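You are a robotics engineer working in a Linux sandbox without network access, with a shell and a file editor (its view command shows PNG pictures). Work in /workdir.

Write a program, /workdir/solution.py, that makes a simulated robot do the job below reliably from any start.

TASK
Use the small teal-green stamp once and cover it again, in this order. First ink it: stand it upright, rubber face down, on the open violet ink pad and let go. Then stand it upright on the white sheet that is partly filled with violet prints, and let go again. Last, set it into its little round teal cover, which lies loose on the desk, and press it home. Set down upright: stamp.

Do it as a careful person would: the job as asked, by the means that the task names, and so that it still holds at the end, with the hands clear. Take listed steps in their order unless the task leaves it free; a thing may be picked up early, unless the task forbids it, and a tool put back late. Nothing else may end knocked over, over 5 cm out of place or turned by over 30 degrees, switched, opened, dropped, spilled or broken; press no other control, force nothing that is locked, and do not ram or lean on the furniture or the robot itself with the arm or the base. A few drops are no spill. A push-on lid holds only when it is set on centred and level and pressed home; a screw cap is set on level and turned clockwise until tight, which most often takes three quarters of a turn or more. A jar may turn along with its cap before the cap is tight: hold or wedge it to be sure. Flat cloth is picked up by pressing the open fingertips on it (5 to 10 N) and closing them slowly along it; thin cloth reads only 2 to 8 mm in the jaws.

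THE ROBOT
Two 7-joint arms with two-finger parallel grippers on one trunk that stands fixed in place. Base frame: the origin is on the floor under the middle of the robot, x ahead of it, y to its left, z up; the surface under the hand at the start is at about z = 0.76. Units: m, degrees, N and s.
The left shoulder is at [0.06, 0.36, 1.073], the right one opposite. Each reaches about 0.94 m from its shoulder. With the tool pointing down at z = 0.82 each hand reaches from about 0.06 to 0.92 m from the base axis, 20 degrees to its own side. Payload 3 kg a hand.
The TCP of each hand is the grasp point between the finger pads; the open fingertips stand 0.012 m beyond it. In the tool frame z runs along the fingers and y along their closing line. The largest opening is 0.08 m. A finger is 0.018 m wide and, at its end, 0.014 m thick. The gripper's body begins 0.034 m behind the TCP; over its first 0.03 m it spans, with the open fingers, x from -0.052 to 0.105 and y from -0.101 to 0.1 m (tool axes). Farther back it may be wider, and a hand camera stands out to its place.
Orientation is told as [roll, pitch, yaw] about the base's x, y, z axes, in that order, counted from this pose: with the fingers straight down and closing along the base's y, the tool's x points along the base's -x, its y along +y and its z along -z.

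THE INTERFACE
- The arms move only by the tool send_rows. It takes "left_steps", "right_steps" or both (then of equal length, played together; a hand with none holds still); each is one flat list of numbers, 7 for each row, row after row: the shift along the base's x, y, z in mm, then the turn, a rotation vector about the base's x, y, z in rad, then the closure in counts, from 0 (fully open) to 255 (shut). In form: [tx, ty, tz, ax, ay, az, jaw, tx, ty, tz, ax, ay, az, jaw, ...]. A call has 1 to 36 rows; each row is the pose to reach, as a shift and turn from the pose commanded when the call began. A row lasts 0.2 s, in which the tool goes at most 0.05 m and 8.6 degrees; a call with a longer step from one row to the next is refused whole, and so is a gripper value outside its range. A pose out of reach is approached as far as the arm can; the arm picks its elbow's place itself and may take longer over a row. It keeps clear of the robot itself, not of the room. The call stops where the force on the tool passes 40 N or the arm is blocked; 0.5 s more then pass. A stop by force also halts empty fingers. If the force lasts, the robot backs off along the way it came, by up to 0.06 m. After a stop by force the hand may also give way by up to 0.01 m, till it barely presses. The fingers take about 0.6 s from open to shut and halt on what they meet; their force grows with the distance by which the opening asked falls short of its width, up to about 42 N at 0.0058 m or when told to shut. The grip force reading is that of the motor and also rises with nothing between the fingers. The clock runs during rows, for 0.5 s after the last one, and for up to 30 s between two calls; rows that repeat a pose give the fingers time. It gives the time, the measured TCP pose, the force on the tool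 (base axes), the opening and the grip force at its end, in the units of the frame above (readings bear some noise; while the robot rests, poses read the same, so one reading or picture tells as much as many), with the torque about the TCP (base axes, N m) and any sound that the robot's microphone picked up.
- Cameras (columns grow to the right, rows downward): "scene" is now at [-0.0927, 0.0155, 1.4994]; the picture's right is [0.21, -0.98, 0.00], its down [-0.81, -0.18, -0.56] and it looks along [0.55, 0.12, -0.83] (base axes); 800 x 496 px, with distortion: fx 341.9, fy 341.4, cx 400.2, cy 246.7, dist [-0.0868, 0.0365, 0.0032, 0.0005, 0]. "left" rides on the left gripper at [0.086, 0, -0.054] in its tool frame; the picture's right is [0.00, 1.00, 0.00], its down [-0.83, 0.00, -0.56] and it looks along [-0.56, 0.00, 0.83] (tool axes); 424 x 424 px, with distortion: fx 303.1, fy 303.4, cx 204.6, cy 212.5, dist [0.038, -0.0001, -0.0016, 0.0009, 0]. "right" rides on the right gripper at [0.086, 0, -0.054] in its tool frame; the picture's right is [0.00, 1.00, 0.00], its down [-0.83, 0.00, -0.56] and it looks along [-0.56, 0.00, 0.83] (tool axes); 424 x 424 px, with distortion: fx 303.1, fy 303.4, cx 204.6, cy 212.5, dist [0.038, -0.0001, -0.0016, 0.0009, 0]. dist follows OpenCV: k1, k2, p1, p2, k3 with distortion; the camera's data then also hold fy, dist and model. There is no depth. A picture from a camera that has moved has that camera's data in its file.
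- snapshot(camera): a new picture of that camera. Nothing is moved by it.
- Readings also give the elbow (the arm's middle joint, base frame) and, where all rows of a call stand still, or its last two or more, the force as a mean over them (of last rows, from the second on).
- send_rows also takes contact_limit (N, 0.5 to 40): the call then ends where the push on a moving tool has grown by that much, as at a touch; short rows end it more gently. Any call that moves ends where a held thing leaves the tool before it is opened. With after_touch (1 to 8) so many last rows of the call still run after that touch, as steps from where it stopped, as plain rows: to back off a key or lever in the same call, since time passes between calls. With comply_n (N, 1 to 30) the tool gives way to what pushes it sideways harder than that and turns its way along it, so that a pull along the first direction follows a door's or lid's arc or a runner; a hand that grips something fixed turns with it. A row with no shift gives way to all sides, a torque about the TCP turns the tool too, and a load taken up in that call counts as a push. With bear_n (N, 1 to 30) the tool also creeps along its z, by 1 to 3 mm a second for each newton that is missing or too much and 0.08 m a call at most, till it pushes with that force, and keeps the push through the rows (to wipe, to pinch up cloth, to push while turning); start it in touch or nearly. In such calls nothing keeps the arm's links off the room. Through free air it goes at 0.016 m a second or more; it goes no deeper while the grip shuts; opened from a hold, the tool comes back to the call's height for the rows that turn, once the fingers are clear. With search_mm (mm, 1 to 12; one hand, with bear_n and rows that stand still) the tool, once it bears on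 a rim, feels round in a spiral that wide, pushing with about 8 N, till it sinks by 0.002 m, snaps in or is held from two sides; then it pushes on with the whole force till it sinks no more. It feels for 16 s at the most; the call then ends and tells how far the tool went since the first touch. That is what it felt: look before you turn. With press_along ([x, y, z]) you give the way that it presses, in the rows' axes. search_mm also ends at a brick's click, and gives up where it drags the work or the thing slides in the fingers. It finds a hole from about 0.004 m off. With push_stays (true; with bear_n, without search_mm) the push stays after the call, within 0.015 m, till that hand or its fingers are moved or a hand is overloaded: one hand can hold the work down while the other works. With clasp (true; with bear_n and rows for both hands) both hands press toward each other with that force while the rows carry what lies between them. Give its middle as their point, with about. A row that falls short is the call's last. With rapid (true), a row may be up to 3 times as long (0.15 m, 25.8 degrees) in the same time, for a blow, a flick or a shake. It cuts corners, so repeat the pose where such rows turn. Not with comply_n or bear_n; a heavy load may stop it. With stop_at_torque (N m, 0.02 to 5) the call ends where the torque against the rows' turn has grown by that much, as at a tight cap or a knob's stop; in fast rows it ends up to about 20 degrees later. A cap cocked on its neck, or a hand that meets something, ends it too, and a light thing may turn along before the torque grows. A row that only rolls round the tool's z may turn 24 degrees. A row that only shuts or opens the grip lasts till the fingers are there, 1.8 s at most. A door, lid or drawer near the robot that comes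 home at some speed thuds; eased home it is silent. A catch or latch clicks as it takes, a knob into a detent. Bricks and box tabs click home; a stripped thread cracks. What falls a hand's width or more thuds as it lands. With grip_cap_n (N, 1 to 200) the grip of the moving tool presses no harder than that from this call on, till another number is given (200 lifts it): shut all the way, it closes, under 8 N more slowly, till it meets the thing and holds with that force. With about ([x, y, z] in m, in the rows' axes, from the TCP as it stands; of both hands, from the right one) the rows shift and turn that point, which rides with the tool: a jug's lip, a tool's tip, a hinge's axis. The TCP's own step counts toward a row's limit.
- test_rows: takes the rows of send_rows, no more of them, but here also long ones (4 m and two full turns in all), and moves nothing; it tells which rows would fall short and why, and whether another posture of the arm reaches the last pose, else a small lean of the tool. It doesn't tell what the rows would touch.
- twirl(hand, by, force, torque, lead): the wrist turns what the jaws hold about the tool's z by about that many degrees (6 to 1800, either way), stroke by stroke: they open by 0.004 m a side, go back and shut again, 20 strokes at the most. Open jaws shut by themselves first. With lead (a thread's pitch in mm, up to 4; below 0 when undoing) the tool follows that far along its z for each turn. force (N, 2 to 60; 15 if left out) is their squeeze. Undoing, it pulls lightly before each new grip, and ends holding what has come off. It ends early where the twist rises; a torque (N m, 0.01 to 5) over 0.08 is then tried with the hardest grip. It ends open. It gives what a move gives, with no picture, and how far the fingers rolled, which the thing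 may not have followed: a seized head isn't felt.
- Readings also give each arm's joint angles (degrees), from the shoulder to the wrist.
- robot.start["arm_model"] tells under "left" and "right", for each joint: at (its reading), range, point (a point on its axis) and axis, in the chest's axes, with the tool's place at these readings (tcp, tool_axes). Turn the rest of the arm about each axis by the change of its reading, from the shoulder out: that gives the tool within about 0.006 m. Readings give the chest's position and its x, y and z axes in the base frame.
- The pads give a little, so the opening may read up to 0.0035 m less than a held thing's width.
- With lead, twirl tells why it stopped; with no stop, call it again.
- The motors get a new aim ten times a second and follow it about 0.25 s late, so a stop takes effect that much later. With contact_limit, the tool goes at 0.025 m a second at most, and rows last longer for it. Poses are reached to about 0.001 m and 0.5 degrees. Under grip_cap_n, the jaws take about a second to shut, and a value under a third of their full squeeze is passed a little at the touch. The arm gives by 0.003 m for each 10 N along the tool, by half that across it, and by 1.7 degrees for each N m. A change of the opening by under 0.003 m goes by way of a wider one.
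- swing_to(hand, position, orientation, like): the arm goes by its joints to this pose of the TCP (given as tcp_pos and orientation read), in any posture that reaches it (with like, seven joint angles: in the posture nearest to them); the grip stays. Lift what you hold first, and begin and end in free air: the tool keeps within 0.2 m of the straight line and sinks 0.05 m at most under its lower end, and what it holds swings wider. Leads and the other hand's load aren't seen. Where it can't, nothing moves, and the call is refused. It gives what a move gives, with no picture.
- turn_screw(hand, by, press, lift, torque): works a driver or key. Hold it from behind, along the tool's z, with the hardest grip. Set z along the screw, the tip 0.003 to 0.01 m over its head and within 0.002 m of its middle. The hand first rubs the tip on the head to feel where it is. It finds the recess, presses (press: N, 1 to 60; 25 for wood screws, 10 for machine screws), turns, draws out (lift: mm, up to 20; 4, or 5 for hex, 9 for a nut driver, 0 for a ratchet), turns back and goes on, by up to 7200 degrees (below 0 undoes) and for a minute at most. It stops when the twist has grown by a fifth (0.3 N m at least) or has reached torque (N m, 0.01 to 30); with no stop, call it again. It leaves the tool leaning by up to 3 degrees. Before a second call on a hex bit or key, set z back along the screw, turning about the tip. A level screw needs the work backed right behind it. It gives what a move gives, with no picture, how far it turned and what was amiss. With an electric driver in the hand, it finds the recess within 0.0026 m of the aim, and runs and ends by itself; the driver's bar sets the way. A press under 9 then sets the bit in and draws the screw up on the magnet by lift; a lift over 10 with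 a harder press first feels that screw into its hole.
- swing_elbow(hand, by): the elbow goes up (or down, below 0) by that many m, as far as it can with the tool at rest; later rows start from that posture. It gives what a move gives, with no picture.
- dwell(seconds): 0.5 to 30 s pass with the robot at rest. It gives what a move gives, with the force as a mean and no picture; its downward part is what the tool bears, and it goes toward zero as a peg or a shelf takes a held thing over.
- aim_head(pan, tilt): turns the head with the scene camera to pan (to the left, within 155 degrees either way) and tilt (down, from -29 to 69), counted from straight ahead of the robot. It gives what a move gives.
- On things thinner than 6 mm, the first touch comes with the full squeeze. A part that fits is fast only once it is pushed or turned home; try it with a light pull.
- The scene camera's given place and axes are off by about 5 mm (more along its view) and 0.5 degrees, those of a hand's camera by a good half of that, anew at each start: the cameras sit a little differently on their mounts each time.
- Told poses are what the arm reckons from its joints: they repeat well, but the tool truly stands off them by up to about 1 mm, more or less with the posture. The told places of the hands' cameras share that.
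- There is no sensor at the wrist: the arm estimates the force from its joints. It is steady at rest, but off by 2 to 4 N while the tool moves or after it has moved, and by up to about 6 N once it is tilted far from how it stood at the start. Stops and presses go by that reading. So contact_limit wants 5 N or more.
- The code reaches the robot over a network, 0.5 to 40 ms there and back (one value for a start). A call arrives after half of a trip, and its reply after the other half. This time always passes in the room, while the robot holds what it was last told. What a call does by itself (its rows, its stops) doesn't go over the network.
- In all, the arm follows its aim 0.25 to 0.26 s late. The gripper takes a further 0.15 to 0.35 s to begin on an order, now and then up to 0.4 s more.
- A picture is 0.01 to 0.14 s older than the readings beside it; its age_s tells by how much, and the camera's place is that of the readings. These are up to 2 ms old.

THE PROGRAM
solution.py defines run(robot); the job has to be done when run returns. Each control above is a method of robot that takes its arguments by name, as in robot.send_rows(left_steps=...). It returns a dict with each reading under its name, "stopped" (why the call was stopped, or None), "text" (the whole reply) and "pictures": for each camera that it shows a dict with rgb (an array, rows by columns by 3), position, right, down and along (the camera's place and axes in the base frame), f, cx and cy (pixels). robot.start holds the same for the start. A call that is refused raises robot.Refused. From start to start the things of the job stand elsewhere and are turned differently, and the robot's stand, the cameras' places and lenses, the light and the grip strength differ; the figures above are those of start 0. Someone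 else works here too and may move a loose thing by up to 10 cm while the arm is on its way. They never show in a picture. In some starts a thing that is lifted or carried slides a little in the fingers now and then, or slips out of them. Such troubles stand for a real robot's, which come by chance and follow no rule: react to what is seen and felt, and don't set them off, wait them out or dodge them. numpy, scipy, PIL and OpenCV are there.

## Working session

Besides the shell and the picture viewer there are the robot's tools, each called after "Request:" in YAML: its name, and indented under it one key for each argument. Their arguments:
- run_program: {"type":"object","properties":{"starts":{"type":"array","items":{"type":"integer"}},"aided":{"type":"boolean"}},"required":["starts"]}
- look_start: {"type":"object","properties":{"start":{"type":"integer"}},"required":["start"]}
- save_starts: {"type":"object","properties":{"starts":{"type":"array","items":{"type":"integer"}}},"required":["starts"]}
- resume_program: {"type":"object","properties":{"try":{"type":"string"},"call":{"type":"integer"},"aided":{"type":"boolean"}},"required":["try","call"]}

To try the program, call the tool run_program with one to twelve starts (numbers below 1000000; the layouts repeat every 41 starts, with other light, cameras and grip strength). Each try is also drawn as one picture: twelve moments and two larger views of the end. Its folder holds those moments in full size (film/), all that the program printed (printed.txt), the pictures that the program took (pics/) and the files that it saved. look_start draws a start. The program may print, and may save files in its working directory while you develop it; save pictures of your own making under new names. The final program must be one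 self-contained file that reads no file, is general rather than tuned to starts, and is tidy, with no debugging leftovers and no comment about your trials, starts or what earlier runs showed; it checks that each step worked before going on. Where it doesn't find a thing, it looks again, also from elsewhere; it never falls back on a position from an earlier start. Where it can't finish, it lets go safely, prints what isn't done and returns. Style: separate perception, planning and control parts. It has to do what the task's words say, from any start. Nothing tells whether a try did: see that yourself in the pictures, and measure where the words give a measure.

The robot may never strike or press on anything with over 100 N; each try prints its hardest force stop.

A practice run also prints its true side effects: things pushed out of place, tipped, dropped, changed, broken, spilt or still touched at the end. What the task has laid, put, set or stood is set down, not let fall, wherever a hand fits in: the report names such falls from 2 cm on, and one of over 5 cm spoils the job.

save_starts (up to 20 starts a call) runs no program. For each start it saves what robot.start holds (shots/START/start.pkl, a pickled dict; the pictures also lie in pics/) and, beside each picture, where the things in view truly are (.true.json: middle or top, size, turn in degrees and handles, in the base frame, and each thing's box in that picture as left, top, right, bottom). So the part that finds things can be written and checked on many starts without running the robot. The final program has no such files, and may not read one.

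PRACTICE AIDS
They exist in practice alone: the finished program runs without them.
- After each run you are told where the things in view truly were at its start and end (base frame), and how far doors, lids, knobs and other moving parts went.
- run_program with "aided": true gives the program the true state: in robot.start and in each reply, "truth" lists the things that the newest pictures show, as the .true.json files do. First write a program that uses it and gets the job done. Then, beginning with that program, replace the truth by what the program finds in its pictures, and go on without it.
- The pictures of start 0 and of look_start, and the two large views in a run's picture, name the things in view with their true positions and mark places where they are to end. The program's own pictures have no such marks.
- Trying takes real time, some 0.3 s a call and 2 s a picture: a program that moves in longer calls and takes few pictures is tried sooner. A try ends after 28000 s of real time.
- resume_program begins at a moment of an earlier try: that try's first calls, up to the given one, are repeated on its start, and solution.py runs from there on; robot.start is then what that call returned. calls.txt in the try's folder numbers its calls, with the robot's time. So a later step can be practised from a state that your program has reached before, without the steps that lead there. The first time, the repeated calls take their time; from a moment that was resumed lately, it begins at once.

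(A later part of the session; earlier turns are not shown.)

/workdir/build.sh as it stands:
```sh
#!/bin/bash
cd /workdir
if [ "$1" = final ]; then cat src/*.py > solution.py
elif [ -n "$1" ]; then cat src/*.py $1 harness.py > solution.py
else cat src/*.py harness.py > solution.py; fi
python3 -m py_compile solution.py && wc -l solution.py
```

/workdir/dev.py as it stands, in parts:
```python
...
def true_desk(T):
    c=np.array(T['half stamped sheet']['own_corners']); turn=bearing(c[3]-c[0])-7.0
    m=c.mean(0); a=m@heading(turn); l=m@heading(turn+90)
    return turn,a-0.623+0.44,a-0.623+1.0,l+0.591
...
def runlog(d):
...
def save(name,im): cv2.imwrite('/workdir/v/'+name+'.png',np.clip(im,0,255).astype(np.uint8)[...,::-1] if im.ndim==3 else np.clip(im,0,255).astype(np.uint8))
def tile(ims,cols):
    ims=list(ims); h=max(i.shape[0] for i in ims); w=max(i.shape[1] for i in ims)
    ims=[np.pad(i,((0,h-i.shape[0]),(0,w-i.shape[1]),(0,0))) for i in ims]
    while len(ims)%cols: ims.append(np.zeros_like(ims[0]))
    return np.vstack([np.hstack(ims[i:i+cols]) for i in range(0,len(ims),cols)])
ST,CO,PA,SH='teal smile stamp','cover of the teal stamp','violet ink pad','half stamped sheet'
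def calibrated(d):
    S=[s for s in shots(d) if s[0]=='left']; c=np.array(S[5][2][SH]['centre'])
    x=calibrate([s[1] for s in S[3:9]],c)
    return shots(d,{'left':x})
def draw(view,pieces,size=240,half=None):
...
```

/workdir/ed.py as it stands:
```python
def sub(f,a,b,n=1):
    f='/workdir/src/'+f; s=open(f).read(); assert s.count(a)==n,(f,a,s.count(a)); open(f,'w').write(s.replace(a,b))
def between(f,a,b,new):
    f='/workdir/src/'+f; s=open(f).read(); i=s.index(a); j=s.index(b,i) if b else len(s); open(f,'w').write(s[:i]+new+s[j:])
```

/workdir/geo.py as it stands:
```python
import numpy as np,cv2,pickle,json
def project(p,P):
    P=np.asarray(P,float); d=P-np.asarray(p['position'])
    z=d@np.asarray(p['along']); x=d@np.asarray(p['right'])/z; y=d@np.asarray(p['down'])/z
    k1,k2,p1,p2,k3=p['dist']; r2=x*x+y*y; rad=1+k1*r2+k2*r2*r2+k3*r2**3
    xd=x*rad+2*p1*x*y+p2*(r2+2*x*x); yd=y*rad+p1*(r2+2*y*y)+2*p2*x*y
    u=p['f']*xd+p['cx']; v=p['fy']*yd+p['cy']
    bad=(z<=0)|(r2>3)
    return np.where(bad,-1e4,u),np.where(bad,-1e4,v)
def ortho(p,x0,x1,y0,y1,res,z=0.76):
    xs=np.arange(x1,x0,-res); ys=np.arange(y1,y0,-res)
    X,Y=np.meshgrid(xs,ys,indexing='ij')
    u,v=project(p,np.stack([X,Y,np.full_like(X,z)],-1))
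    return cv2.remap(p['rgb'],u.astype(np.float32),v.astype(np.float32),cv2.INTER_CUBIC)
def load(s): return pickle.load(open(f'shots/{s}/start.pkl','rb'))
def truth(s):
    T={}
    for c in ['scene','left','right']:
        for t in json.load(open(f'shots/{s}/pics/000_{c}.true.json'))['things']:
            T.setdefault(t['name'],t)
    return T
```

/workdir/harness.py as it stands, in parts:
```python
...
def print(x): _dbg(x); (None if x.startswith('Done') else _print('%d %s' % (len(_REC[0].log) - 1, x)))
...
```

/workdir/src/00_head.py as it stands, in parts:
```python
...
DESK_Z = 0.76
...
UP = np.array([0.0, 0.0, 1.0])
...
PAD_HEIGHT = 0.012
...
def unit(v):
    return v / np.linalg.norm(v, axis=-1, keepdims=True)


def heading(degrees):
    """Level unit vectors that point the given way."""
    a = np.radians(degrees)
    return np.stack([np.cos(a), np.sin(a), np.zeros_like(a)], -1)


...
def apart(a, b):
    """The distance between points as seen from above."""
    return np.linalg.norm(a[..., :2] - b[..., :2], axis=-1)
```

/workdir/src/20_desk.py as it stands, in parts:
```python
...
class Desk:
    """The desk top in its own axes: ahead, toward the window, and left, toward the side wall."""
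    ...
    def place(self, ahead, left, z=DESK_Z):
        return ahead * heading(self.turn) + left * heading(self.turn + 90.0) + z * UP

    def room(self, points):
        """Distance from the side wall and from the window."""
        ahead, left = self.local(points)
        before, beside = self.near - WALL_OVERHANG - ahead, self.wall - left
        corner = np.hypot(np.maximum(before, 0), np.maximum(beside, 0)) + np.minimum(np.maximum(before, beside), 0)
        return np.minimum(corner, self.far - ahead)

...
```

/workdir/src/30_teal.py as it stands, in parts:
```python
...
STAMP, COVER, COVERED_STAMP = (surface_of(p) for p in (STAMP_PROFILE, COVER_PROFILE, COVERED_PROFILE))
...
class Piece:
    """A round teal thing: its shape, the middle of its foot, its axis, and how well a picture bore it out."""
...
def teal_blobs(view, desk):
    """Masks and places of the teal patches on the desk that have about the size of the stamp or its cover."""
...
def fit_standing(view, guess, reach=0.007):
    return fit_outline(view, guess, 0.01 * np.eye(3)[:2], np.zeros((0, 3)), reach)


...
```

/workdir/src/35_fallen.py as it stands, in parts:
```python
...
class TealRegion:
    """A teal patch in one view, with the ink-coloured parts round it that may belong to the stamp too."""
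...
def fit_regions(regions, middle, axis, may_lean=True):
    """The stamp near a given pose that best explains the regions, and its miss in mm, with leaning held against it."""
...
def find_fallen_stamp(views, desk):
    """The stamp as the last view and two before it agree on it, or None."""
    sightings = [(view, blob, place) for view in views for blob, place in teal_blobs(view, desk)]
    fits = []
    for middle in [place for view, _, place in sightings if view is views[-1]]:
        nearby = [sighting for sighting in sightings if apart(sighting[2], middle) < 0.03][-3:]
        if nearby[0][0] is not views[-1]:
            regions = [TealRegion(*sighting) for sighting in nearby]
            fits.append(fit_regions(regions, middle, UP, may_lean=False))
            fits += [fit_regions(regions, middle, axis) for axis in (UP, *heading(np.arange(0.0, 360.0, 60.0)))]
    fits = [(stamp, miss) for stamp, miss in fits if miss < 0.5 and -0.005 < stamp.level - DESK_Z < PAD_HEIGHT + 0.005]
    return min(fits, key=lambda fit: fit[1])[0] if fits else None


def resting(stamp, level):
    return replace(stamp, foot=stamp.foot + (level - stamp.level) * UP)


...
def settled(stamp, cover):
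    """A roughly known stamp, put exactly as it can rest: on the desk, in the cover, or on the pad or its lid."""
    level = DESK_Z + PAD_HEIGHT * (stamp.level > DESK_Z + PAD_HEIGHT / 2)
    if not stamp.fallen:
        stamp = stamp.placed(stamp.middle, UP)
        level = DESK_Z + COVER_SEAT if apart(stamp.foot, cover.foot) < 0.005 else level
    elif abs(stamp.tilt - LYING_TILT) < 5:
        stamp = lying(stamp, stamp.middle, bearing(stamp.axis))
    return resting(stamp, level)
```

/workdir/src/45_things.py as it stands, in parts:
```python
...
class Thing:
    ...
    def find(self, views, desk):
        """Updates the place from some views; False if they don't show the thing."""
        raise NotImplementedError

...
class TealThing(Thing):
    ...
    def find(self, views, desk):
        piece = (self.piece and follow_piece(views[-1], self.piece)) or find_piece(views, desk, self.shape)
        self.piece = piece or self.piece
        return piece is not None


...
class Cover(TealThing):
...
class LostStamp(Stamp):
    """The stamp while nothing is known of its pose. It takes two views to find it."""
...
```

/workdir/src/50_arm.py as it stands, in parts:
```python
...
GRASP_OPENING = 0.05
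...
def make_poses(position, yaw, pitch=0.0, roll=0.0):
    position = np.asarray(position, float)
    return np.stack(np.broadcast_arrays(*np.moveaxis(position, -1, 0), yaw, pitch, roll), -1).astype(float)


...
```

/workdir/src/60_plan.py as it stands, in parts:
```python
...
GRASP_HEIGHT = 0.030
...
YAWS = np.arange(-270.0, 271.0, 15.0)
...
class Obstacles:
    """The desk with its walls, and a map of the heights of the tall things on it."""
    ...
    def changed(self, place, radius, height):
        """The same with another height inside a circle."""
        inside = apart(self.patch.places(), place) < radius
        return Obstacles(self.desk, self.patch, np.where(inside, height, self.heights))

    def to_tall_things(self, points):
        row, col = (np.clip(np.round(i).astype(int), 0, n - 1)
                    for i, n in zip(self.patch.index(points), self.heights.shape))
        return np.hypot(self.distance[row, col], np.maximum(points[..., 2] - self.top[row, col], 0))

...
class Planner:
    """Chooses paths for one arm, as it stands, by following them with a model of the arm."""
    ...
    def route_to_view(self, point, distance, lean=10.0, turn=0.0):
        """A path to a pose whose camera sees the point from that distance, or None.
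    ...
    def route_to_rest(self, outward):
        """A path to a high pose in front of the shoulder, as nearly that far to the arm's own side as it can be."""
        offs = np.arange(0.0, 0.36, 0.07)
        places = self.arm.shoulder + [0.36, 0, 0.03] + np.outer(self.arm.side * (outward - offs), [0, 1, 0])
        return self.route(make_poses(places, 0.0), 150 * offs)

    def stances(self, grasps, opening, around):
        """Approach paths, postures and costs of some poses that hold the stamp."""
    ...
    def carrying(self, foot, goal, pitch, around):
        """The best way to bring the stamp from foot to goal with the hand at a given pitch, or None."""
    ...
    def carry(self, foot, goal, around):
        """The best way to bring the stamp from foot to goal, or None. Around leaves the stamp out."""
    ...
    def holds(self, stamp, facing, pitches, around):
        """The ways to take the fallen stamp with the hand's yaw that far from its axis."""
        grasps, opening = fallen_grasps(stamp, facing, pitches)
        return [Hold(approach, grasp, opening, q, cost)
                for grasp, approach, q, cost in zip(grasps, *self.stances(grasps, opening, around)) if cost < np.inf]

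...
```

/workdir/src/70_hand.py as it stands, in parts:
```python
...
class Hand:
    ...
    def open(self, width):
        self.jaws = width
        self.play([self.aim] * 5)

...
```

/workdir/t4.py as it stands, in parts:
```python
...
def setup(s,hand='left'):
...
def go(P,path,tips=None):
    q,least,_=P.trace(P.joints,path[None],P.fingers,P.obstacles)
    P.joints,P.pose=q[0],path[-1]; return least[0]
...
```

View /workdir/runs/034_start68/film.png

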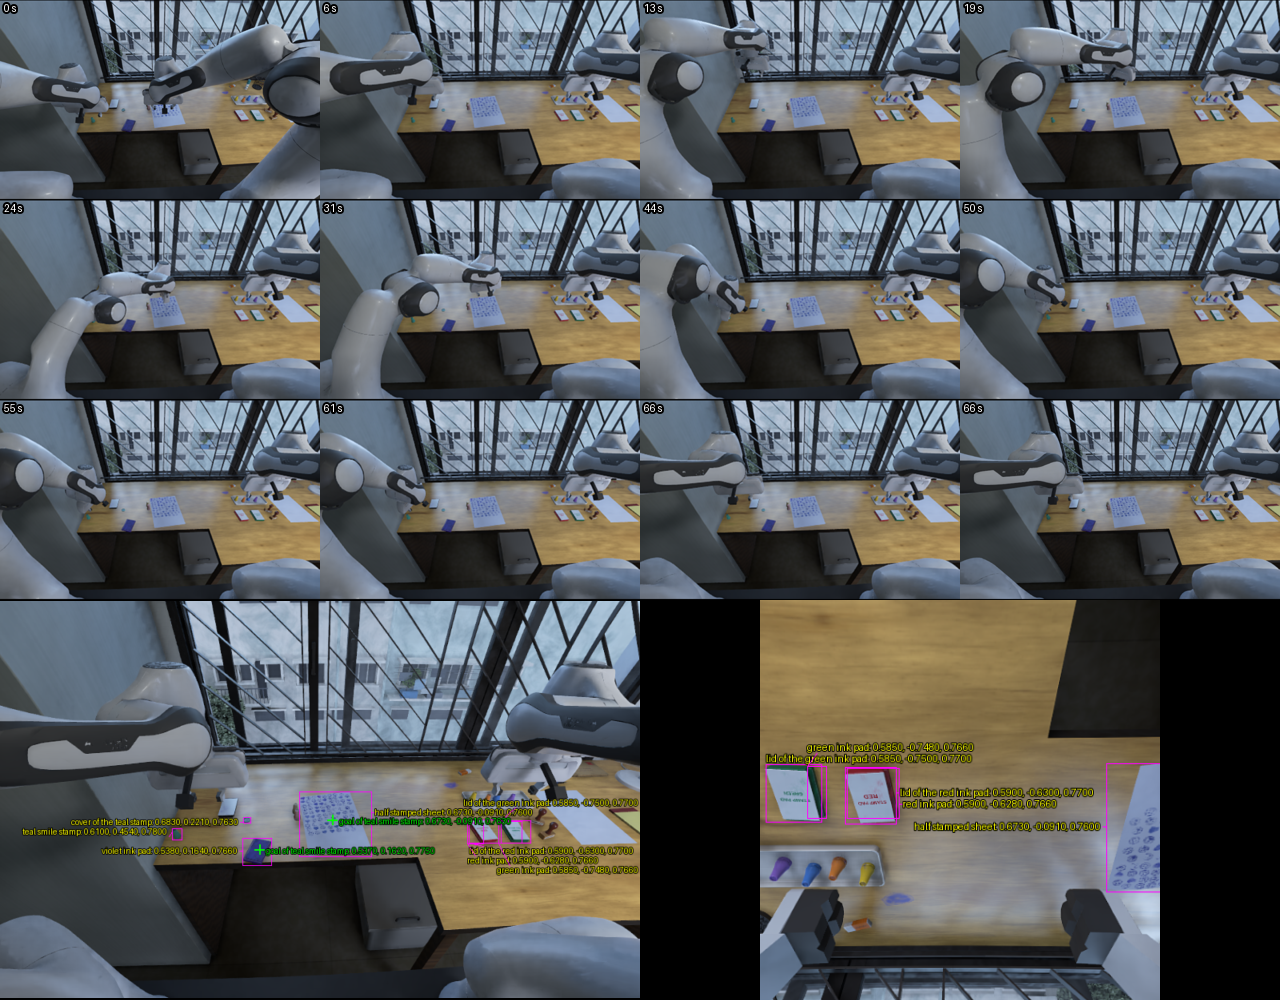

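```bash
cd /workdir && grep "lost True\|find stamp" runs/034_start68/debug.txt | cut -c1-140; cat > t43.py <<'E'
from dev import *
import sys
d='runs/034_start68'
S=[s for s in calibrated(d) if s[0]=='left']
log=runlog(d); idx=[i for i,(n,k,r) in enumerate(log) if n=='snapshot']
by=dict(zip(idx,S)); desk=Desk(*true_desk(S[-1][2])); ims=[]
for pair in ((26,28),(31,33),(36,38)):
    V=[by[i][1] for i in pair]; T=by[pair[1]][2]; true=Piece(STAMP,np.array([*T[ST]['centre'][:2],.76]),UP)
    st=find_fallen_stamp(V,desk)
    sight=[(v,b,p) for v in V for b,p in teal_blobs(v,desk) if apart(p,true.middle)<0.04]
    R=[TealRegion(*s) for s in sight]
    print(pair,'angle between views %.0f'%np.degrees(np.arccos(unit(V[0].position-true.middle)@unit(V[1].position-true.middle))),len(sight),st and round(st.tilt))
    for ax,ml in [(UP,False),(UP,True)]:
        p,m=fit_regions(R,sight[-1][2],ax,ml); print('  ',ml,round(p.tilt),round(m,3),round(1000*(p.level-.76),1),1000*(p.middle-true.middle))
    for v in V:
        f=fit_standing(v,true); print('   standing',round(f.support,2),1000*(f.foot-true.foot)); ims.append(draw(v,[true,st or true],200))
save('a',tile(ims,6))
E
python t43.py
```

```text
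   21 find stamp True [580.5 411.9 760. ] tilt 0 sup 0.96 err [ 0.5 -0.1 -0.4] true tilt 0
   23 find stamp True [609.4 454.6 760. ] tilt 0 sup 0.92 err [-0.6  0.6 -0.4] true tilt 0
   28 find lost True [607.4 448.5 762.8] tilt 18 level 0 err [-0.4  0.5  1.4] true tilt 0
   33 find lost True [607.2 449.2 762.3] tilt 15 level 0 err [-0.7  0.1  1.2] true tilt 0
   38 find lost True [608.  448.9 762.4] tilt 15 level 0 err [-0.6  0.1  1.3] true tilt 0
(26, 28) angle between views 3 2 19
   False 0 0.119 1.4 [-0.501  0.356  1.422]
   True 19 0.096 -2.2 [-0.378  0.473 -0.443]
   standing 0.93 [-0.46   0.522  0.   ]
   standing 0.98 [-0.472  0.151  0.   ]
(31, 33) angle between views 3 2 16
   False 0 0.104 1.7 [-0.677  0.317  1.732]
   True 16 0.089 -1.4 [-0.661  0.241  0.147]
   standing 0.97 [-0.458  0.699  0.   ]
   standing 0.97 [-0.58   0.573  0.   ]
(36, 38) angle between views 2 2 16
   False 0 0.109 1.7 [-0.721  0.214  1.698]
   True 13 0.092 -2.2 [-0.037  1.569 -0.698]
   standing 0.92 [-0.531  0.637  0.   ]
   standing 0.99 [-0.419  0.349  0.   ]
```

View /workdir/v/a.png

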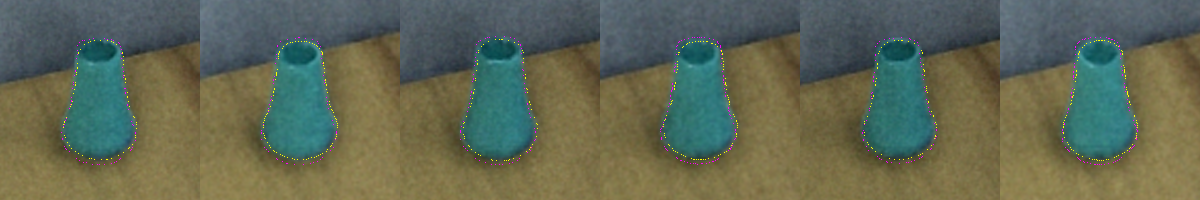

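```bash
cd /workdir && python - <<'E'
from ed import *
sub('35_fallen.py','''            fits.append(fit_regions(regions, middle, UP, may_lean=False))
            fits += [fit_regions(regions, middle, axis) for axis in (UP, *heading(np.arange(0.0, 360.0, 60.0)))]
''','''            fits.append(fit_regions(regions, middle, UP, may_lean=False))
            plainly_upright = all(fit_standing(region.view, fits[-1][0]).support > 0.85 for region in regions)
            if not plainly_upright:
                fits += [fit_regions(regions, middle, axis) for axis in (UP, *heading(np.arange(0.0, 360.0, 60.0)))]
''')
E
cat > t44.py <<'E'
from dev import *
import sys,re
k=int(sys.argv[1]); n=0
for j,d in enumerate(sorted(glob.glob('runs/02[6-9]*')+glob.glob('runs/03*'))):
    if j%2!=k or not os.path.exists(d+'/debug.txt'): continue
    txt=open(d+'/debug.txt').read()
    if 'lost True' not in txt or 'plan_carry right' in txt: continue
    S=calibrated(d); log=runlog(d); idx=[i for i,(n_,k_,r) in enumerate(log) if n_=='snapshot']; by=dict(zip(idx,S)); desk=Desk(*true_desk(S[-1][2])); grp=[]
    for m in re.finditer(r'(\d+) find lost (True|False)(?:.*?tilt (\d+) level)?',txt):
        grp.append(int(m[1]))
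        if m[2]=='True':
            T=by[grp[-1]][2]; cov=Cover(); cov.piece=Piece(COVER,np.array([*T[CO]['centre'][:2],.76]),UP); L=LostStamp(cov)
            ok=L.find([by[i][1] for i in grp][-5:],desk); t=T[ST]['tilt']; n+=1
            if not ok or abs(L.piece.tilt-t)>6 or abs(int(m[3])-t)>6: print(d[5:],grp,'old',m[3],'new',ok and round(L.piece.tilt),'true',t)
            grp=[]
print(n,'finds')
E
(python t44.py 0 > o1.txt 2>&1 & python t44.py 1 > o2.txt 2>&1; wait); cat o1.txt o2.txt | cut -c1-150
```

```text
028_start3 [63, 65] old 94 new 101 true 101
028_start3 [68, 70] old 94 new 95 true 101
028_start3 [83, 85] old 95 new 92 true 101
028_start3 [93, 95] old 101 new 95 true 101
028_start33 [50, 52, 54, 56, 58] old 91 new 92 true 101
028_start36 [34, 36] old 109 new 110 true 101
031_start38 [73, 75, 77, 79] old 93 new 101 true 101
032_start10 [70, 72] old 34 new 34 true 0
63 finds
027_start24 [88, 90] old 94 new 94 true 101
027_start24 [128, 130] old 89 new 96 true 101
027_start24 [138, 140] old 94 new 94 true 101
031_start24 [51, 53] old 88 new 89 true 101
031_start24 [67, 69] old 90 new 90 true 101
034_start68 [26, 28] old 18 new 0 true 0
034_start68 [31, 33] old 15 new 16 true 0
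034_start68 [36, 38] old 15 new 16 true 0
64 finds
```

```bash
cd /workdir && cat >> t43.py <<'E'
for pair in ((31,33),(36,38)):
    V=[by[i][1] for i in pair]; sight=[(v,b,p) for v in V for b,p in teal_blobs(v,desk) if apart(p,true.middle)<0.04]; R=[TealRegion(*s) for s in sight]
    up=fit_regions(R,sight[-1][2],UP,False)[0]
    print([round(fit_standing(v,p,r).support,2) for p in (up,resting(up,.76)) for r in (0.007,0.002) for v in V])
E
python t43.py | tail -2
```

```text
[np.float64(0.81), np.float64(0.92), np.float64(0.82), np.float64(0.91), np.float64(0.97), np.float64(0.97), np.float64(0.97), np.float64(0.96)]
[np.float64(0.84), np.float64(0.88), np.float64(0.84), np.float64(0.88), np.float64(0.92), np.float64(0.99), np.float64(0.92), np.float64(0.99)]
```

```bash
cd /workdir && python - <<'E'
from ed import *
sub('35_fallen.py','''            fits.append(fit_regions(regions, middle, UP, may_lean=False))
            plainly_upright = all(fit_standing(region.view, fits[-1][0]).support > 0.85 for region in regions)
            if not plainly_upright:
''','''            fits.append(fit_regions(regions, middle, UP, may_lean=False))
            upright = resting(fits[-1][0], level_under(fits[-1][0]))
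            if any(fit_standing(region.view, upright).support < 0.85 for region in regions):
''')
sub('35_fallen.py','''def resting(stamp, level):''','''def level_under(stamp):
    """The height of what a roughly known stamp rests on: the desk, or else the pad or its lid."""
    return DESK_Z + PAD_HEIGHT * (stamp.level > DESK_Z + PAD_HEIGHT / 2)


def resting(stamp, level):''')
sub('35_fallen.py','''    """A roughly known stamp, put exactly as it can rest: on the desk, in the cover, or on the pad or its lid."""
    level = DESK_Z + PAD_HEIGHT * (stamp.level > DESK_Z + PAD_HEIGHT / 2)
''','''    """A roughly known stamp, put exactly as it can rest, which may also be loose in the cover."""
    level = level_under(stamp)
''')
E
cat > t45.py <<'E'
from t4 import *
import dev
rng=np.random.default_rng(int(sys.argv[1])); res=[]
for s in map(int,sys.argv[2:]):
    d,T,desk,ob,arm,q,pose=setup(s); _,_,_,_,rarm,rq,rpose=setup(s,'right')
    foot=lambda n:np.array([*T[n]['centre'][:2],.772 if n==PA else .76])
    P=Planner(arm,q,pose,0.05,ob); go(P,P.route_to_rest(-0.14)); go(P,P.route_to_view(desk.place(desk.near+0.25,desk.wall-0.5),0.42)); q0,p0=P.joints,P.pose
    R=Planner(rarm,rq,rpose,0.05,ob); go(R,R.route_to_rest(0.14)); out=''
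    sheet=foot(SH)-0.075*heading(desk.turn+15)
    for k in range(8):
        n=(ST,CO)[k%2]; m=foot(n)+(0.04+0.06*rng.random())*heading(rng.random()*360)
        if not desk.holds(m,0.025) or ob.to_tall_things(m)<0.025: continue
        a,b=(m,foot(PA)) if n==ST else (sheet,m)
        P.joints,P.pose=q0,p0; P.obstacles=ob; r=P.route_to_view(a,0.26,32,60)
        if r is not None: go(P,r)
        P.obstacles=R.obstacles=ob.changed(a,0.014,0.04)
        c=P.carry(a,b,ob) or R.carry(a,b,ob); h='ok'
        if not c:
            h='N'
            for p in (55,-32,-40):
                if P.carrying(a,b,p,ob) or R.carrying(a,b,p,ob): h=str(p); break
            out+=' | %s %s(r%.2f w%.3f t%.3f)'%(n[:5],h,min(apart(m,arm.shoulder),apart(m,rarm.shoulder)),desk.room(m),ob.to_tall_things(m))
        res.append(h)
    if out: print(s,out,flush=True)
print({k:res.count(k) for k in set(res)})
E
(python t45.py 1 $(seq 0 20) > o1.txt 2>&1 & python t45.py 2 $(seq 21 40) > o2.txt 2>&1; wait); cat o1.txt o2.txt | cut -c1-200
```

```text
4  | cover N(r0.95 w0.124 t0.226) | cover N(r0.96 w0.131 t0.191)
5  | cover N(r0.88 w0.094 t0.388) | cover N(r0.91 w0.101 t0.392) | cover N(r0.90 w0.104 t0.385)
9  | cover N(r0.90 w0.178 t0.168)
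10  | cover N(r0.92 w0.079 t0.256)
11  | teal  N(r0.47 w0.035 t0.440) | teal  N(r0.54 w0.026 t0.435)
14  | cover N(r0.93 w0.066 t0.348)
18  | cover N(r0.92 w0.070 t0.254)
19  | cover N(r0.90 w0.103 t0.263)
{'N': 12, 'ok': 154}
28  | cover N(r0.96 w0.096 t0.284)
34  | cover N(r0.94 w0.074 t0.299) | cover N(r0.90 w0.101 t0.300) | cover N(r0.98 w0.033 t0.318)
35  | teal  N(r0.60 w0.031 t0.426)
{'ok': 144, 'N': 5}
```

```bash
cd /workdir && cat > t46.py <<'E'
from t4 import *
d,T,desk,ob,arm,q,pose=setup(5)
P=Planner(arm,q,pose,0.05,ob); go(P,P.route_to_rest(-0.14)); go(P,P.route_to_view(desk.place(desk.near+0.25,desk.wall-0.5),0.42))
ob=Obstacles(replace(desk,far=desk.far+0.3),ob.patch,ob.heights); P.obstacles=ob
sheet=np.array([*T[SH]['centre'][:2],.76])-0.075*heading(desk.turn+15)
for pitch in (32,44,50,56):
    out=[]
    for r in np.arange(0.86,0.96,0.01):
        m=np.array([*(arm.shoulder+r*heading(-15.0))[:2],.76]); g=make_poses(m+GRASP_HEIGHT*UP,YAWS,pitch)
        c=P.stances(g,GRASP_OPENING,ob)[2]; cc=P.carrying(sheet,m,pitch,ob)
        out.append('%.2f:%s/%s'%(r,'-' if np.isinf(c).all() else int(c.min()),int(cc.cost) if cc else '-'))
    print(pitch,' '.join(out))
print(desk.far-arm.shoulder[0])
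E
python t46.py
```

```text
32 0.86:16/59 0.87:18/58 0.88:20/57 0.89:-/- 0.90:-/- 0.91:-/- 0.92:-/- 0.93:-/- 0.94:-/- 0.95:-/-
44 0.86:19/79 0.87:19/78 0.88:21/78 0.89:23/77 0.90:-/- 0.91:-/- 0.92:-/- 0.93:-/- 0.94:-/- 0.95:-/-
50 0.86:49/174 0.87:49/173 0.88:50/173 0.89:51/173 0.90:-/- 0.91:-/- 0.92:-/- 0.93:-/- 0.94:-/- 0.95:-/-
56 0.86:-/- 0.87:-/- 0.88:-/- 0.89:-/- 0.90:-/- 0.91:-/- 0.92:-/- 0.93:-/- 0.94:-/- 0.95:-/-
1.0405952888604901
```

```bash
cd /workdir && ./build.sh
```

```text
1990 solution.py
```

Request:
run_program:
  starts: [72,73,74,75,76,77,78,79,80,81,82,83]
  aided: true

```text
start 72: the program ran to its end; ended at 145 s after 78 calls; force stops 0; side effects: none; picture: runs/035_start72/film.png
truly, at the start (base frame, m): teal smile stamp middle [0.667, 0.111, 0.78], turned -96.0 degrees; violet ink pad middle [0.546, 0.044, 0.766], turned 132.0 degrees; half stamped sheet middle [0.673, -0.191, 0.76], its own corners [[0.513, -0.105, 0.76], [0.539, -0.314, 0.76], [0.834, -0.277, 0.76], [0.808, -0.069, 0.761]], 100% lying open; cover of the teal stamp middle [0.858, 0.091, 0.763], turned -172.0 degrees; pink wink stamp middle [0.688, -0.065, 0.782], turned -50.0 degrees; cream heart stamp middle [0.721, -0.059, 0.782], turned -100.0 degrees; cover of the pink stamp middle [0.688, -0.065, 0.763], turned -50.0 degrees; cover of the cream stamp middle [0.721, -0.059, 0.763], turned -100.0 degrees; lid of the violet ink pad middle [0.75, 0.2, 0.766], turned -90.0 degrees
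truly, at the end (base frame, m): teal smile stamp middle [0.859, 0.091, 0.782], turned -37.0 degrees; violet ink pad middle [0.546, 0.044, 0.766], turned 132.0 degrees; half stamped sheet middle [0.673, -0.191, 0.76], its own corners [[0.513, -0.105, 0.76], [0.539, -0.314, 0.76], [0.834, -0.277, 0.76], [0.808, -0.069, 0.761]], 100% lying open; cover of the teal stamp middle [0.859, 0.091, 0.763], turned -172.0 degrees; lid of the red ink pad middle [0.59, -0.73, 0.77], turned -86.0 degrees; red ink pad middle [0.59, -0.728, 0.766], turned -86.0 degrees
78 calls, pictures 24, cpu 15

start 73: the program ran to its end; ended at 167 s after 95 calls; force stops 0; side effects: none; picture: runs/035_start73/film.png
truly, at the start (base frame, m): teal smile stamp middle [0.653, 0.326, 0.78], turned 19.0 degrees; violet ink pad middle [0.765, 0.124, 0.766], turned 58.0 degrees; half stamped sheet middle [0.723, -0.141, 0.76], its own corners [[0.563, -0.055, 0.76], [0.589, -0.264, 0.76], [0.884, -0.227, 0.76], [0.858, -0.019, 0.761]], 100% lying open; cover of the teal stamp middle [0.668, 0.16, 0.763], turned 26.0 degrees; pink wink stamp middle [0.738, -0.015, 0.782], turned -50.0 degrees; cover of the pink stamp middle [0.738, -0.015, 0.763], turned -50.0 degrees; cream heart stamp middle [0.771, -0.009, 0.782], turned -100.0 degrees; cover of the cream stamp middle [0.771, -0.009, 0.763], turned -100.0 degrees
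truly, at the end (base frame, m): teal smile stamp middle [0.667, 0.159, 0.782], turned -12.0 degrees; violet ink pad middle [0.766, 0.123, 0.766], turned 58.0 degrees; half stamped sheet middle [0.725, -0.142, 0.76], its own corners [[0.563, -0.058, 0.76], [0.591, -0.266, 0.76], [0.886, -0.226, 0.76], [0.858, -0.018, 0.761]], 100% lying open; cover of the teal stamp middle [0.667, 0.159, 0.763], turned 26.0 degrees; lid of the red ink pad middle [0.64, -0.68, 0.77], turned -86.0 degrees; red ink pad middle [0.64, -0.678, 0.766], turned -86.0 degrees
23 Trying to ink the stamp: the stamp is not where it was.
95 calls, pictures 31, cpu 18

start 74: the program ran to its end; ended at 180 s after 99 calls; force stops 0; side effects: none; picture: runs/035_start74/film.png
truly, at the start (base frame, m): teal smile stamp middle [0.863, 0.103, 0.78], turned 154.0 degrees; violet ink pad middle [0.719, 0.062, 0.766], turned 43.0 degrees; half stamped sheet middle [0.673, -0.191, 0.76], its own corners [[0.513, -0.105, 0.76], [0.539, -0.314, 0.76], [0.834, -0.277, 0.76], [0.808, -0.069, 0.761]], 100% lying open; cover of the teal stamp middle [0.792, -0.05, 0.763], turned -155.0 degrees; lid of the violet ink pad middle [0.75, 0.2, 0.766], turned -90.0 degrees; pink wink stamp middle [0.688, -0.065, 0.782], turned -50.0 degrees; cover of the pink stamp middle [0.688, -0.065, 0.763], turned -50.0 degrees; cream heart stamp middle [0.721, -0.059, 0.782], turned -100.0 degrees; cover of the cream stamp middle [0.721, -0.059, 0.763], turned -100.0 degrees
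truly, at the end (base frame, m): teal smile stamp middle [0.792, -0.05, 0.782], turned 109.0 degrees; violet ink pad middle [0.72, 0.062, 0.766], turned 43.0 degrees; half stamped sheet middle [0.673, -0.192, 0.76], its own corners [[0.513, -0.106, 0.76], [0.539, -0.314, 0.76], [0.834, -0.277, 0.76], [0.807, -0.069, 0.761]], 100% lying open; cover of the teal stamp middle [0.792, -0.05, 0.763], turned -155.0 degrees; lid of the red ink pad middle [0.59, -0.73, 0.77], turned -86.0 degrees; red ink pad middle [0.59, -0.728, 0.766], turned -86.0 degrees
64 Trying to cover the stamp: the left arm was stopped in row 8 (left hand): the held thing left the tool; the commanded pose is now the measured one.
99 calls, pictures 31, cpu 18

start 75: the program ran to its end; ended at 195 s after 102 calls; force stops 0; side effects: none; picture: runs/035_start75/film.png
truly, at the start (base frame, m): teal smile stamp middle [0.676, 0.138, 0.78], turned -37.0 degrees; violet ink pad middle [0.552, 0.227, 0.766], turned -168.0 degrees; half stamped sheet middle [0.673, -0.141, 0.76], its own corners [[0.513, -0.055, 0.76], [0.539, -0.264, 0.76], [0.834, -0.227, 0.76], [0.808, -0.019, 0.761]], 100% lying open; cover of the teal stamp middle [0.921, 0.165, 0.763], turned -15.0 degrees; pink wink stamp middle [0.688, -0.015, 0.782], turned -50.0 degrees; cover of the pink stamp middle [0.688, -0.015, 0.763], turned -50.0 degrees; lid of the violet ink pad middle [0.75, 0.25, 0.766], turned -90.0 degrees; cream heart stamp middle [0.721, -0.009, 0.782], turned -100.0 degrees; cover of the cream stamp middle [0.721, -0.009, 0.763], turned -100.0 degrees
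truly, at the end (base frame, m): teal smile stamp middle [0.922, 0.165, 0.782], turned -66.0 degrees; violet ink pad middle [0.553, 0.227, 0.766], turned -168.0 degrees; half stamped sheet middle [0.673, -0.14, 0.76], its own corners [[0.512, -0.056, 0.76], [0.54, -0.264, 0.76], [0.834, -0.225, 0.76], [0.807, -0.017, 0.761]], 100% lying open; cover of the teal stamp middle [0.922, 0.165, 0.763], turned -15.0 degrees; lid of the red ink pad middle [0.59, -0.68, 0.77], turned -86.0 degrees; red ink pad middle [0.59, -0.678, 0.766], turned -86.0 degrees
47 Trying to stamp the sheet: the left arm was stopped in row 13 (left hand): the held thing left the tool; the commanded pose is now the measured one.
102 calls, pictures 31, cpu 18

start 76: the program ran to its end; ended at 145 s after 78 calls; force stops 0; side effects: none; picture: runs/035_start76/film.png
truly, at the start (base frame, m): teal smile stamp middle [0.654, 0.349, 0.78], turned 39.0 degrees; violet ink pad middle [0.615, 0.107, 0.766], turned -31.0 degrees; half stamped sheet middle [0.723, -0.141, 0.76], its own corners [[0.563, -0.055, 0.76], [0.589, -0.264, 0.76], [0.884, -0.227, 0.76], [0.858, -0.019, 0.761]], 100% lying open; cover of the teal stamp middle [0.711, 0.244, 0.763], turned -135.0 degrees; pink wink stamp middle [0.738, -0.015, 0.782], turned -50.0 degrees; cover of the pink stamp middle [0.738, -0.015, 0.763], turned -50.0 degrees; cream heart stamp middle [0.771, -0.009, 0.782], turned -100.0 degrees; cover of the cream stamp middle [0.771, -0.009, 0.763], turned -100.0 degrees; lid of the violet ink pad middle [0.8, 0.25, 0.766], turned -90.0 degrees
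truly, at the end (base frame, m): teal smile stamp middle [0.711, 0.245, 0.782], turned 9.0 degrees; violet ink pad middle [0.616, 0.107, 0.766], turned -31.0 degrees; half stamped sheet middle [0.725, -0.142, 0.76], its own corners [[0.564, -0.056, 0.76], [0.591, -0.265, 0.76], [0.885, -0.227, 0.76], [0.859, -0.019, 0.761]], 100% lying open; cover of the teal stamp middle [0.711, 0.245, 0.763], turned -135.0 degrees; lid of the red ink pad middle [0.64, -0.68, 0.77], turned -86.0 degrees; red ink pad middle [0.64, -0.678, 0.766], turned -86.0 degrees
78 calls, pictures 24, cpu 13

start 77: the program ran to its end; ended at 144 s after 81 calls; force stops 0; side effects: none; picture: runs/035_start77/film.png
truly, at the start (base frame, m): teal smile stamp middle [0.603, 0.311, 0.78], turned -51.0 degrees; violet ink pad middle [0.657, 0.055, 0.766], turned -168.0 degrees; half stamped sheet middle [0.723, -0.141, 0.76], its own corners [[0.563, -0.055, 0.76], [0.589, -0.264, 0.76], [0.884, -0.227, 0.76], [0.858, -0.019, 0.761]], 100% lying open; cover of the teal stamp middle [0.73, 0.181, 0.763], turned -12.0 degrees; lid of the violet ink pad middle [0.8, 0.25, 0.766], turned -90.0 degrees; pink wink stamp middle [0.738, -0.015, 0.782], turned -50.0 degrees; cover of the pink stamp middle [0.738, -0.015, 0.763], turned -50.0 degrees; cream heart stamp middle [0.771, -0.009, 0.782], turned -100.0 degrees; cover of the cream stamp middle [0.771, -0.009, 0.763], turned -100.0 degrees
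truly, at the end (base frame, m): teal smile stamp middle [0.73, 0.18, 0.782], turned -49.0 degrees; violet ink pad middle [0.658, 0.055, 0.766], turned -168.0 degrees; half stamped sheet middle [0.723, -0.141, 0.76], its own corners [[0.562, -0.055, 0.76], [0.588, -0.263, 0.76], [0.883, -0.227, 0.76], [0.857, -0.019, 0.761]], 100% lying open; cover of the teal stamp middle [0.73, 0.18, 0.763], turned -12.0 degrees; lid of the red ink pad middle [0.64, -0.68, 0.77], turned -86.0 degrees; red ink pad middle [0.64, -0.678, 0.766], turned -86.0 degrees
81 calls, pictures 25, cpu 14

start 78: the program ran to its end; ended at 193 s after 105 calls; force stops 0; side effects: none; picture: runs/035_start78/film.png
truly, at the start (base frame, m): teal smile stamp middle [0.545, 0.292, 0.78], turned 157.0 degrees; violet ink pad middle [0.788, 0.078, 0.766], turned -73.0 degrees; half stamped sheet middle [0.673, -0.141, 0.76], its own corners [[0.513, -0.055, 0.76], [0.539, -0.264, 0.76], [0.834, -0.227, 0.76], [0.808, -0.019, 0.761]], 100% lying open; cover of the teal stamp middle [0.599, 0.205, 0.763], turned -51.0 degrees; pink wink stamp middle [0.688, -0.015, 0.782], turned -50.0 degrees; cover of the pink stamp middle [0.688, -0.015, 0.763], turned -50.0 degrees; cream heart stamp middle [0.721, -0.009, 0.782], turned -100.0 degrees; cover of the cream stamp middle [0.721, -0.009, 0.763], turned -100.0 degrees; lid of the violet ink pad middle [0.75, 0.25, 0.766], turned -90.0 degrees
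truly, at the end (base frame, m): teal smile stamp middle [0.599, 0.205, 0.782], turned 158.0 degrees; violet ink pad middle [0.789, 0.078, 0.766], turned -73.0 degrees; half stamped sheet middle [0.685, -0.143, 0.76], its own corners [[0.522, -0.062, 0.76], [0.554, -0.27, 0.76], [0.848, -0.223, 0.76], [0.815, -0.016, 0.761]], 100% lying open; cover of the teal stamp middle [0.599, 0.205, 0.763], turned -51.0 degrees; lid of the red ink pad middle [0.59, -0.68, 0.77], turned -86.0 degrees; red ink pad middle [0.59, -0.678, 0.766], turned -86.0 degrees
73 Trying to cover the stamp: the left arm was stopped in row 15 (left hand): the held thing left the tool; the commanded pose is now the measured one.
105 calls, pictures 34, cpu 15

start 79: the program ran to its end; ended at 140 s after 77 calls; force stops 0; side effects: none; picture: runs/035_start79/film.png
truly, at the start (base frame, m): teal smile stamp middle [0.588, 0.221, 0.78], turned 78.0 degrees; violet ink pad middle [0.567, 0.091, 0.766], turned 152.0 degrees; half stamped sheet middle [0.673, -0.091, 0.76], its own corners [[0.513, -0.005, 0.76], [0.539, -0.214, 0.76], [0.834, -0.177, 0.76], [0.808, 0.031, 0.761]], 100% lying open; cover of the teal stamp middle [0.713, 0.136, 0.763], turned -97.0 degrees; pink wink stamp middle [0.688, 0.035, 0.782], turned -50.0 degrees; lid of the violet ink pad middle [0.75, 0.3, 0.766], turned -90.0 degrees; cover of the pink stamp middle [0.688, 0.035, 0.763], turned -50.0 degrees; cream heart stamp middle [0.721, 0.041, 0.782], turned -100.0 degrees; cover of the cream stamp middle [0.721, 0.041, 0.763], turned -100.0 degrees
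truly, at the end (base frame, m): teal smile stamp middle [0.713, 0.136, 0.782], turned 62.0 degrees; violet ink pad middle [0.567, 0.091, 0.766], turned 152.0 degrees; half stamped sheet middle [0.681, -0.095, 0.76], its own corners [[0.521, -0.008, 0.76], [0.546, -0.216, 0.76], [0.841, -0.181, 0.76], [0.816, 0.027, 0.761]], 100% lying open; cover of the teal stamp middle [0.713, 0.136, 0.763], turned -97.0 degrees; lid of the red ink pad middle [0.59, -0.63, 0.77], turned -86.0 degrees; red ink pad middle [0.59, -0.628, 0.766], turned -86.0 degrees; lid of the green ink pad middle [0.585, -0.75, 0.77], turned -93.0 degrees; green ink pad middle [0.585, -0.748, 0.766], turned -93.0 degrees
77 calls, pictures 24, cpu 15

start 80: the program ran to its end; ended at 191 s after 106 calls; force stops 0; side effects: none; picture: runs/035_start80/film.png
truly, at the start (base frame, m): teal smile stamp middle [0.578, 0.215, 0.78], turned -72.0 degrees; violet ink pad middle [0.64, 0.124, 0.766], turned 68.0 degrees; half stamped sheet middle [0.673, -0.141, 0.76], its own corners [[0.513, -0.055, 0.76], [0.539, -0.264, 0.76], [0.834, -0.227, 0.76], [0.808, -0.019, 0.761]], 100% lying open; cover of the teal stamp middle [0.754, 0.182, 0.763], turned 124.0 degrees; pink wink stamp middle [0.688, -0.015, 0.782], turned -50.0 degrees; cream heart stamp middle [0.721, -0.009, 0.782], turned -100.0 degrees; cover of the pink stamp middle [0.688, -0.015, 0.763], turned -50.0 degrees; cover of the cream stamp middle [0.721, -0.009, 0.763], turned -100.0 degrees; lid of the violet ink pad middle [0.75, 0.25, 0.766], turned -90.0 degrees
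truly, at the end (base frame, m): teal smile stamp middle [0.754, 0.182, 0.782], turned -72.0 degrees; violet ink pad middle [0.641, 0.124, 0.766], turned 68.0 degrees; half stamped sheet middle [0.673, -0.141, 0.76], its own corners [[0.513, -0.055, 0.76], [0.539, -0.264, 0.76], [0.834, -0.227, 0.76], [0.808, -0.019, 0.761]], 100% lying open; cover of the teal stamp middle [0.754, 0.182, 0.763], turned 124.0 degrees; lid of the red ink pad middle [0.59, -0.68, 0.77], turned -86.0 degrees; red ink pad middle [0.59, -0.678, 0.766], turned -86.0 degrees
23 Trying to ink the stamp: the stamp is not where it was.
57 Trying to stamp the sheet: the left arm was stopped in row 20 (left hand): the held thing left the tool; the commanded pose is now the measured one.
106 calls, pictures 35, cpu 17

start 81: the program ran to its end; ended at 140 s after 77 calls; force stops 0; side effects: none; picture: runs/035_start81/film.png
truly, at the start (base frame, m): teal smile stamp middle [0.513, 0.136, 0.78], turned 44.0 degrees; violet ink pad middle [0.548, 0.033, 0.766], turned -64.0 degrees; half stamped sheet middle [0.623, -0.141, 0.76], its own corners [[0.463, -0.055, 0.76], [0.489, -0.264, 0.76], [0.784, -0.227, 0.76], [0.758, -0.019, 0.761]], 100% lying open; cover of the teal stamp middle [0.659, 0.164, 0.763], turned -136.0 degrees; pink wink stamp middle [0.638, -0.015, 0.782], turned -50.0 degrees; cover of the pink stamp middle [0.638, -0.015, 0.763], turned -50.0 degrees; cream heart stamp middle [0.671, -0.009, 0.782], turned -100.0 degrees; cover of the cream stamp middle [0.671, -0.009, 0.763], turned -100.0 degrees; lid of the violet ink pad middle [0.7, 0.25, 0.766], turned -90.0 degrees
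truly, at the end (base frame, m): teal smile stamp middle [0.659, 0.163, 0.782], turned 44.0 degrees; violet ink pad middle [0.548, 0.033, 0.766], turned -64.0 degrees; half stamped sheet middle [0.623, -0.141, 0.76], its own corners [[0.463, -0.055, 0.76], [0.489, -0.263, 0.76], [0.784, -0.227, 0.76], [0.758, -0.019, 0.761]], 100% lying open; cover of the teal stamp middle [0.659, 0.163, 0.763], turned -136.0 degrees; lid of the red ink pad middle [0.54, -0.68, 0.77], turned -86.0 degrees; red ink pad middle [0.54, -0.678, 0.766], turned -86.0 degrees; lid of the violet ink pad middle [0.7, 0.25, 0.766], turned -90.0 degrees
77 calls, pictures 24, cpu 14

start 82: the program ran to its end; ended at 143 s after 78 calls; force stops 0; side effects: none; picture: runs/035_start82/film.png
truly, at the start (base frame, m): teal smile stamp middle [0.795, 0.075, 0.78], turned -137.0 degrees; violet ink pad middle [0.493, 0.129, 0.766], turned -41.0 degrees; half stamped sheet middle [0.623, -0.191, 0.76], its own corners [[0.463, -0.105, 0.76], [0.489, -0.314, 0.76], [0.784, -0.277, 0.76], [0.758, -0.069, 0.761]], 100% lying open; cover of the teal stamp middle [0.561, 0.018, 0.763], turned 39.0 degrees; pink wink stamp middle [0.638, -0.065, 0.782], turned -50.0 degrees; cover of the pink stamp middle [0.638, -0.065, 0.763], turned -50.0 degrees; cream heart stamp middle [0.671, -0.059, 0.782], turned -100.0 degrees; cover of the cream stamp middle [0.671, -0.059, 0.763], turned -100.0 degrees; lid of the violet ink pad middle [0.7, 0.2, 0.766], turned -90.0 degrees
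truly, at the end (base frame, m): teal smile stamp middle [0.561, 0.018, 0.782], turned 179.0 degrees; violet ink pad middle [0.494, 0.128, 0.766], turned -41.0 degrees; half stamped sheet middle [0.621, -0.19, 0.76], its own corners [[0.461, -0.103, 0.76], [0.485, -0.311, 0.76], [0.78, -0.278, 0.76], [0.756, -0.069, 0.761]], 100% lying open; cover of the teal stamp middle [0.561, 0.018, 0.763], turned 39.0 degrees; lid of the red ink pad middle [0.54, -0.73, 0.77], turned -86.0 degrees; red ink pad middle [0.54, -0.728, 0.766], turned -86.0 degrees; lid of the violet ink pad middle [0.7, 0.2, 0.766], turned -90.0 degrees
78 calls, pictures 24, cpu 14

start 83: the program ran to its end; ended at 251 s after 135 calls; force stops 0; side effects: none; picture: runs/035_start83/film.png
truly, at the start (base frame, m): teal smile stamp middle [0.63, 0.169, 0.78], turned 133.0 degrees; violet ink pad middle [0.599, 0.003, 0.766], turned -92.0 degrees; half stamped sheet middle [0.673, -0.191, 0.76], its own corners [[0.513, -0.105, 0.76], [0.539, -0.314, 0.76], [0.834, -0.277, 0.76], [0.808, -0.069, 0.761]], 100% lying open; cover of the teal stamp middle [0.685, 0.094, 0.763], turned 5.0 degrees; pink wink stamp middle [0.688, -0.065, 0.782], turned -50.0 degrees; cover of the pink stamp middle [0.688, -0.065, 0.763], turned -50.0 degrees; cream heart stamp middle [0.721, -0.059, 0.782], turned -100.0 degrees; lid of the violet ink pad middle [0.75, 0.2, 0.766], turned -90.0 degrees; cover of the cream stamp middle [0.721, -0.059, 0.763], turned -100.0 degrees
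truly, at the end (base frame, m): teal smile stamp middle [0.686, 0.094, 0.782], turned 158.0 degrees; violet ink pad middle [0.599, 0.003, 0.766], turned -91.0 degrees; half stamped sheet middle [0.669, -0.185, 0.76], its own corners [[0.514, -0.089, 0.76], [0.527, -0.298, 0.76], [0.823, -0.28, 0.76], [0.81, -0.071, 0.761]], 100% lying open; cover of the teal stamp middle [0.686, 0.094, 0.763], turned 5.0 degrees; lid of the red ink pad middle [0.59, -0.73, 0.77], turned -86.0 degrees; red ink pad middle [0.59, -0.728, 0.766], turned -86.0 degrees
23 Trying to ink the stamp: the stamp is not where it was.
49 Trying to ink the stamp: the stamp was not seen in the fingers.
74 Trying to ink the stamp: the stamp was not seen in the fingers.
135 calls, pictures 42, cpu 18
```

```bash
cd /workdir && sed -n '/^ *2[0-9] /,/^ *9[0-9] /p' runs/035_start83/debug.txt | grep -v "lost False" | cut -c1-160 | head -30; grep -n "snapshot" runs/035_start83/calls.txt | sed -n '12,30p' | awk '{printf "%s ", $1}'
```

```text
   21 calibrate [ 1.7  1.8  2.2  0.6  1.4 -3.4]
   21 find pad True [598.   4. 772.]
   21 find cover True [684.8  94.5 762. ] sup 1.00 err [-0.2  0.5 -0.1] true tilt 0
   21 find stamp True [629.7 169.4 760. ] tilt 0 sup 1.00 err [-0.3  0.4 -0.4] true tilt 0
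Done: look over the desk.
   21 plan_carry left pitch 0>0 yaw 75>75 z 0.818 cost 14
   23 find stamp False
Trying to ink the stamp: the stamp is not where it was.
   28 find lost True [539.6 136.1 760. ] tilt 0 level 0 err [-0.4  0.1 -0.4] true tilt 0
   32 find lost True [539.9 136.  760. ] tilt 0 level 0 err [-0.1  0.  -0.4] true tilt 0
   32 plan_carry left pitch 0>0 yaw 45>45 z 0.818 cost 10
   34 find stamp True [539.8 135.8 760. ] tilt 0 sup 1.00 err [-0.2 -0.2 -0.4] true tilt 0
   37 find stamp True [539.8 135.9 760. ] tilt 0 sup 0.90 err [-0.2 -0.1 -0.4] true tilt 0
   41 look_holding foot [ 0.1  0.3 29.1] axis [-0.2 -0.3] sup 1.00 open 19.0 z 29.7 tilt 0.6 err [-0.5  0.5  0.4] true tilt 0
   41 find pad True [598.   4. 772.]
Trying to ink the stamp: the stamp was not seen in the fingers.
   54 find lost True [540.  135.7 760. ] tilt 0 level 0 err [-0.  -0.3 -0.4] true tilt 0
   54 plan_carry left pitch 0>0 yaw 45>45 z 0.818 cost 10
   56 find stamp True [539.7 135.6 760. ] tilt 0 sup 1.00 err [-0.3 -0.4 -0.4] true tilt 0
   59 find stamp True [539.6 135.6 760. ] tilt 0 sup 1.00 err [-0.4 -0.4 -0.4] true tilt 0
   63 look_holding foot [ 0.1  0.3 29.9] axis [ 0.2 -0.5] sup 1.00 open 18.9 z 28.4 tilt 0.8 err [-0.5 -0.4  0. ] true tilt 1
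   63 find pad True [598.   4. 772.]
   66 look_holding foot [ 0.   1.5 36.6] axis [ 0.2 -1.9] sup 0.39 open 18.2 z 9.9 tilt 2.1 err [-1.7  0.1 -6.4] true tilt 1
Trying to ink the stamp: the stamp was not seen in the fingers.
   79 find lost True [540.2 135.7 760. ] tilt 0 level 0 err [ 0.2 -0.3 -0.4] true tilt 0
   79 plan_carry left pitch 0>0 yaw 30>30 z 0.818 cost 10
   81 find stamp True [539.9 135.5 760. ] tilt 0 sup 0.99 err [-0.1 -0.5 -0.4] true tilt 0
   84 find stamp True [540.  135.6 760. ] tilt 0 sup 0.86 err [ 0.  -0.4 -0.4] true tilt 0
   88 look_holding foot [-0.1 -0.1 29.4] axis [0.2 0.7] sup 1.00 open 19.2 z 28.9 tilt 1.2 err [ 0.   0.6 -0.5] true tilt 1
   88 find pad True [598.   4. 772.]
28:28 30:30 32:32 34:34 37:37 41:41 44:44 52:52 54:54 56:56 59:59 63:63 66:66 69:69 77:77 79:79 81:81 84:84 88:88 
```

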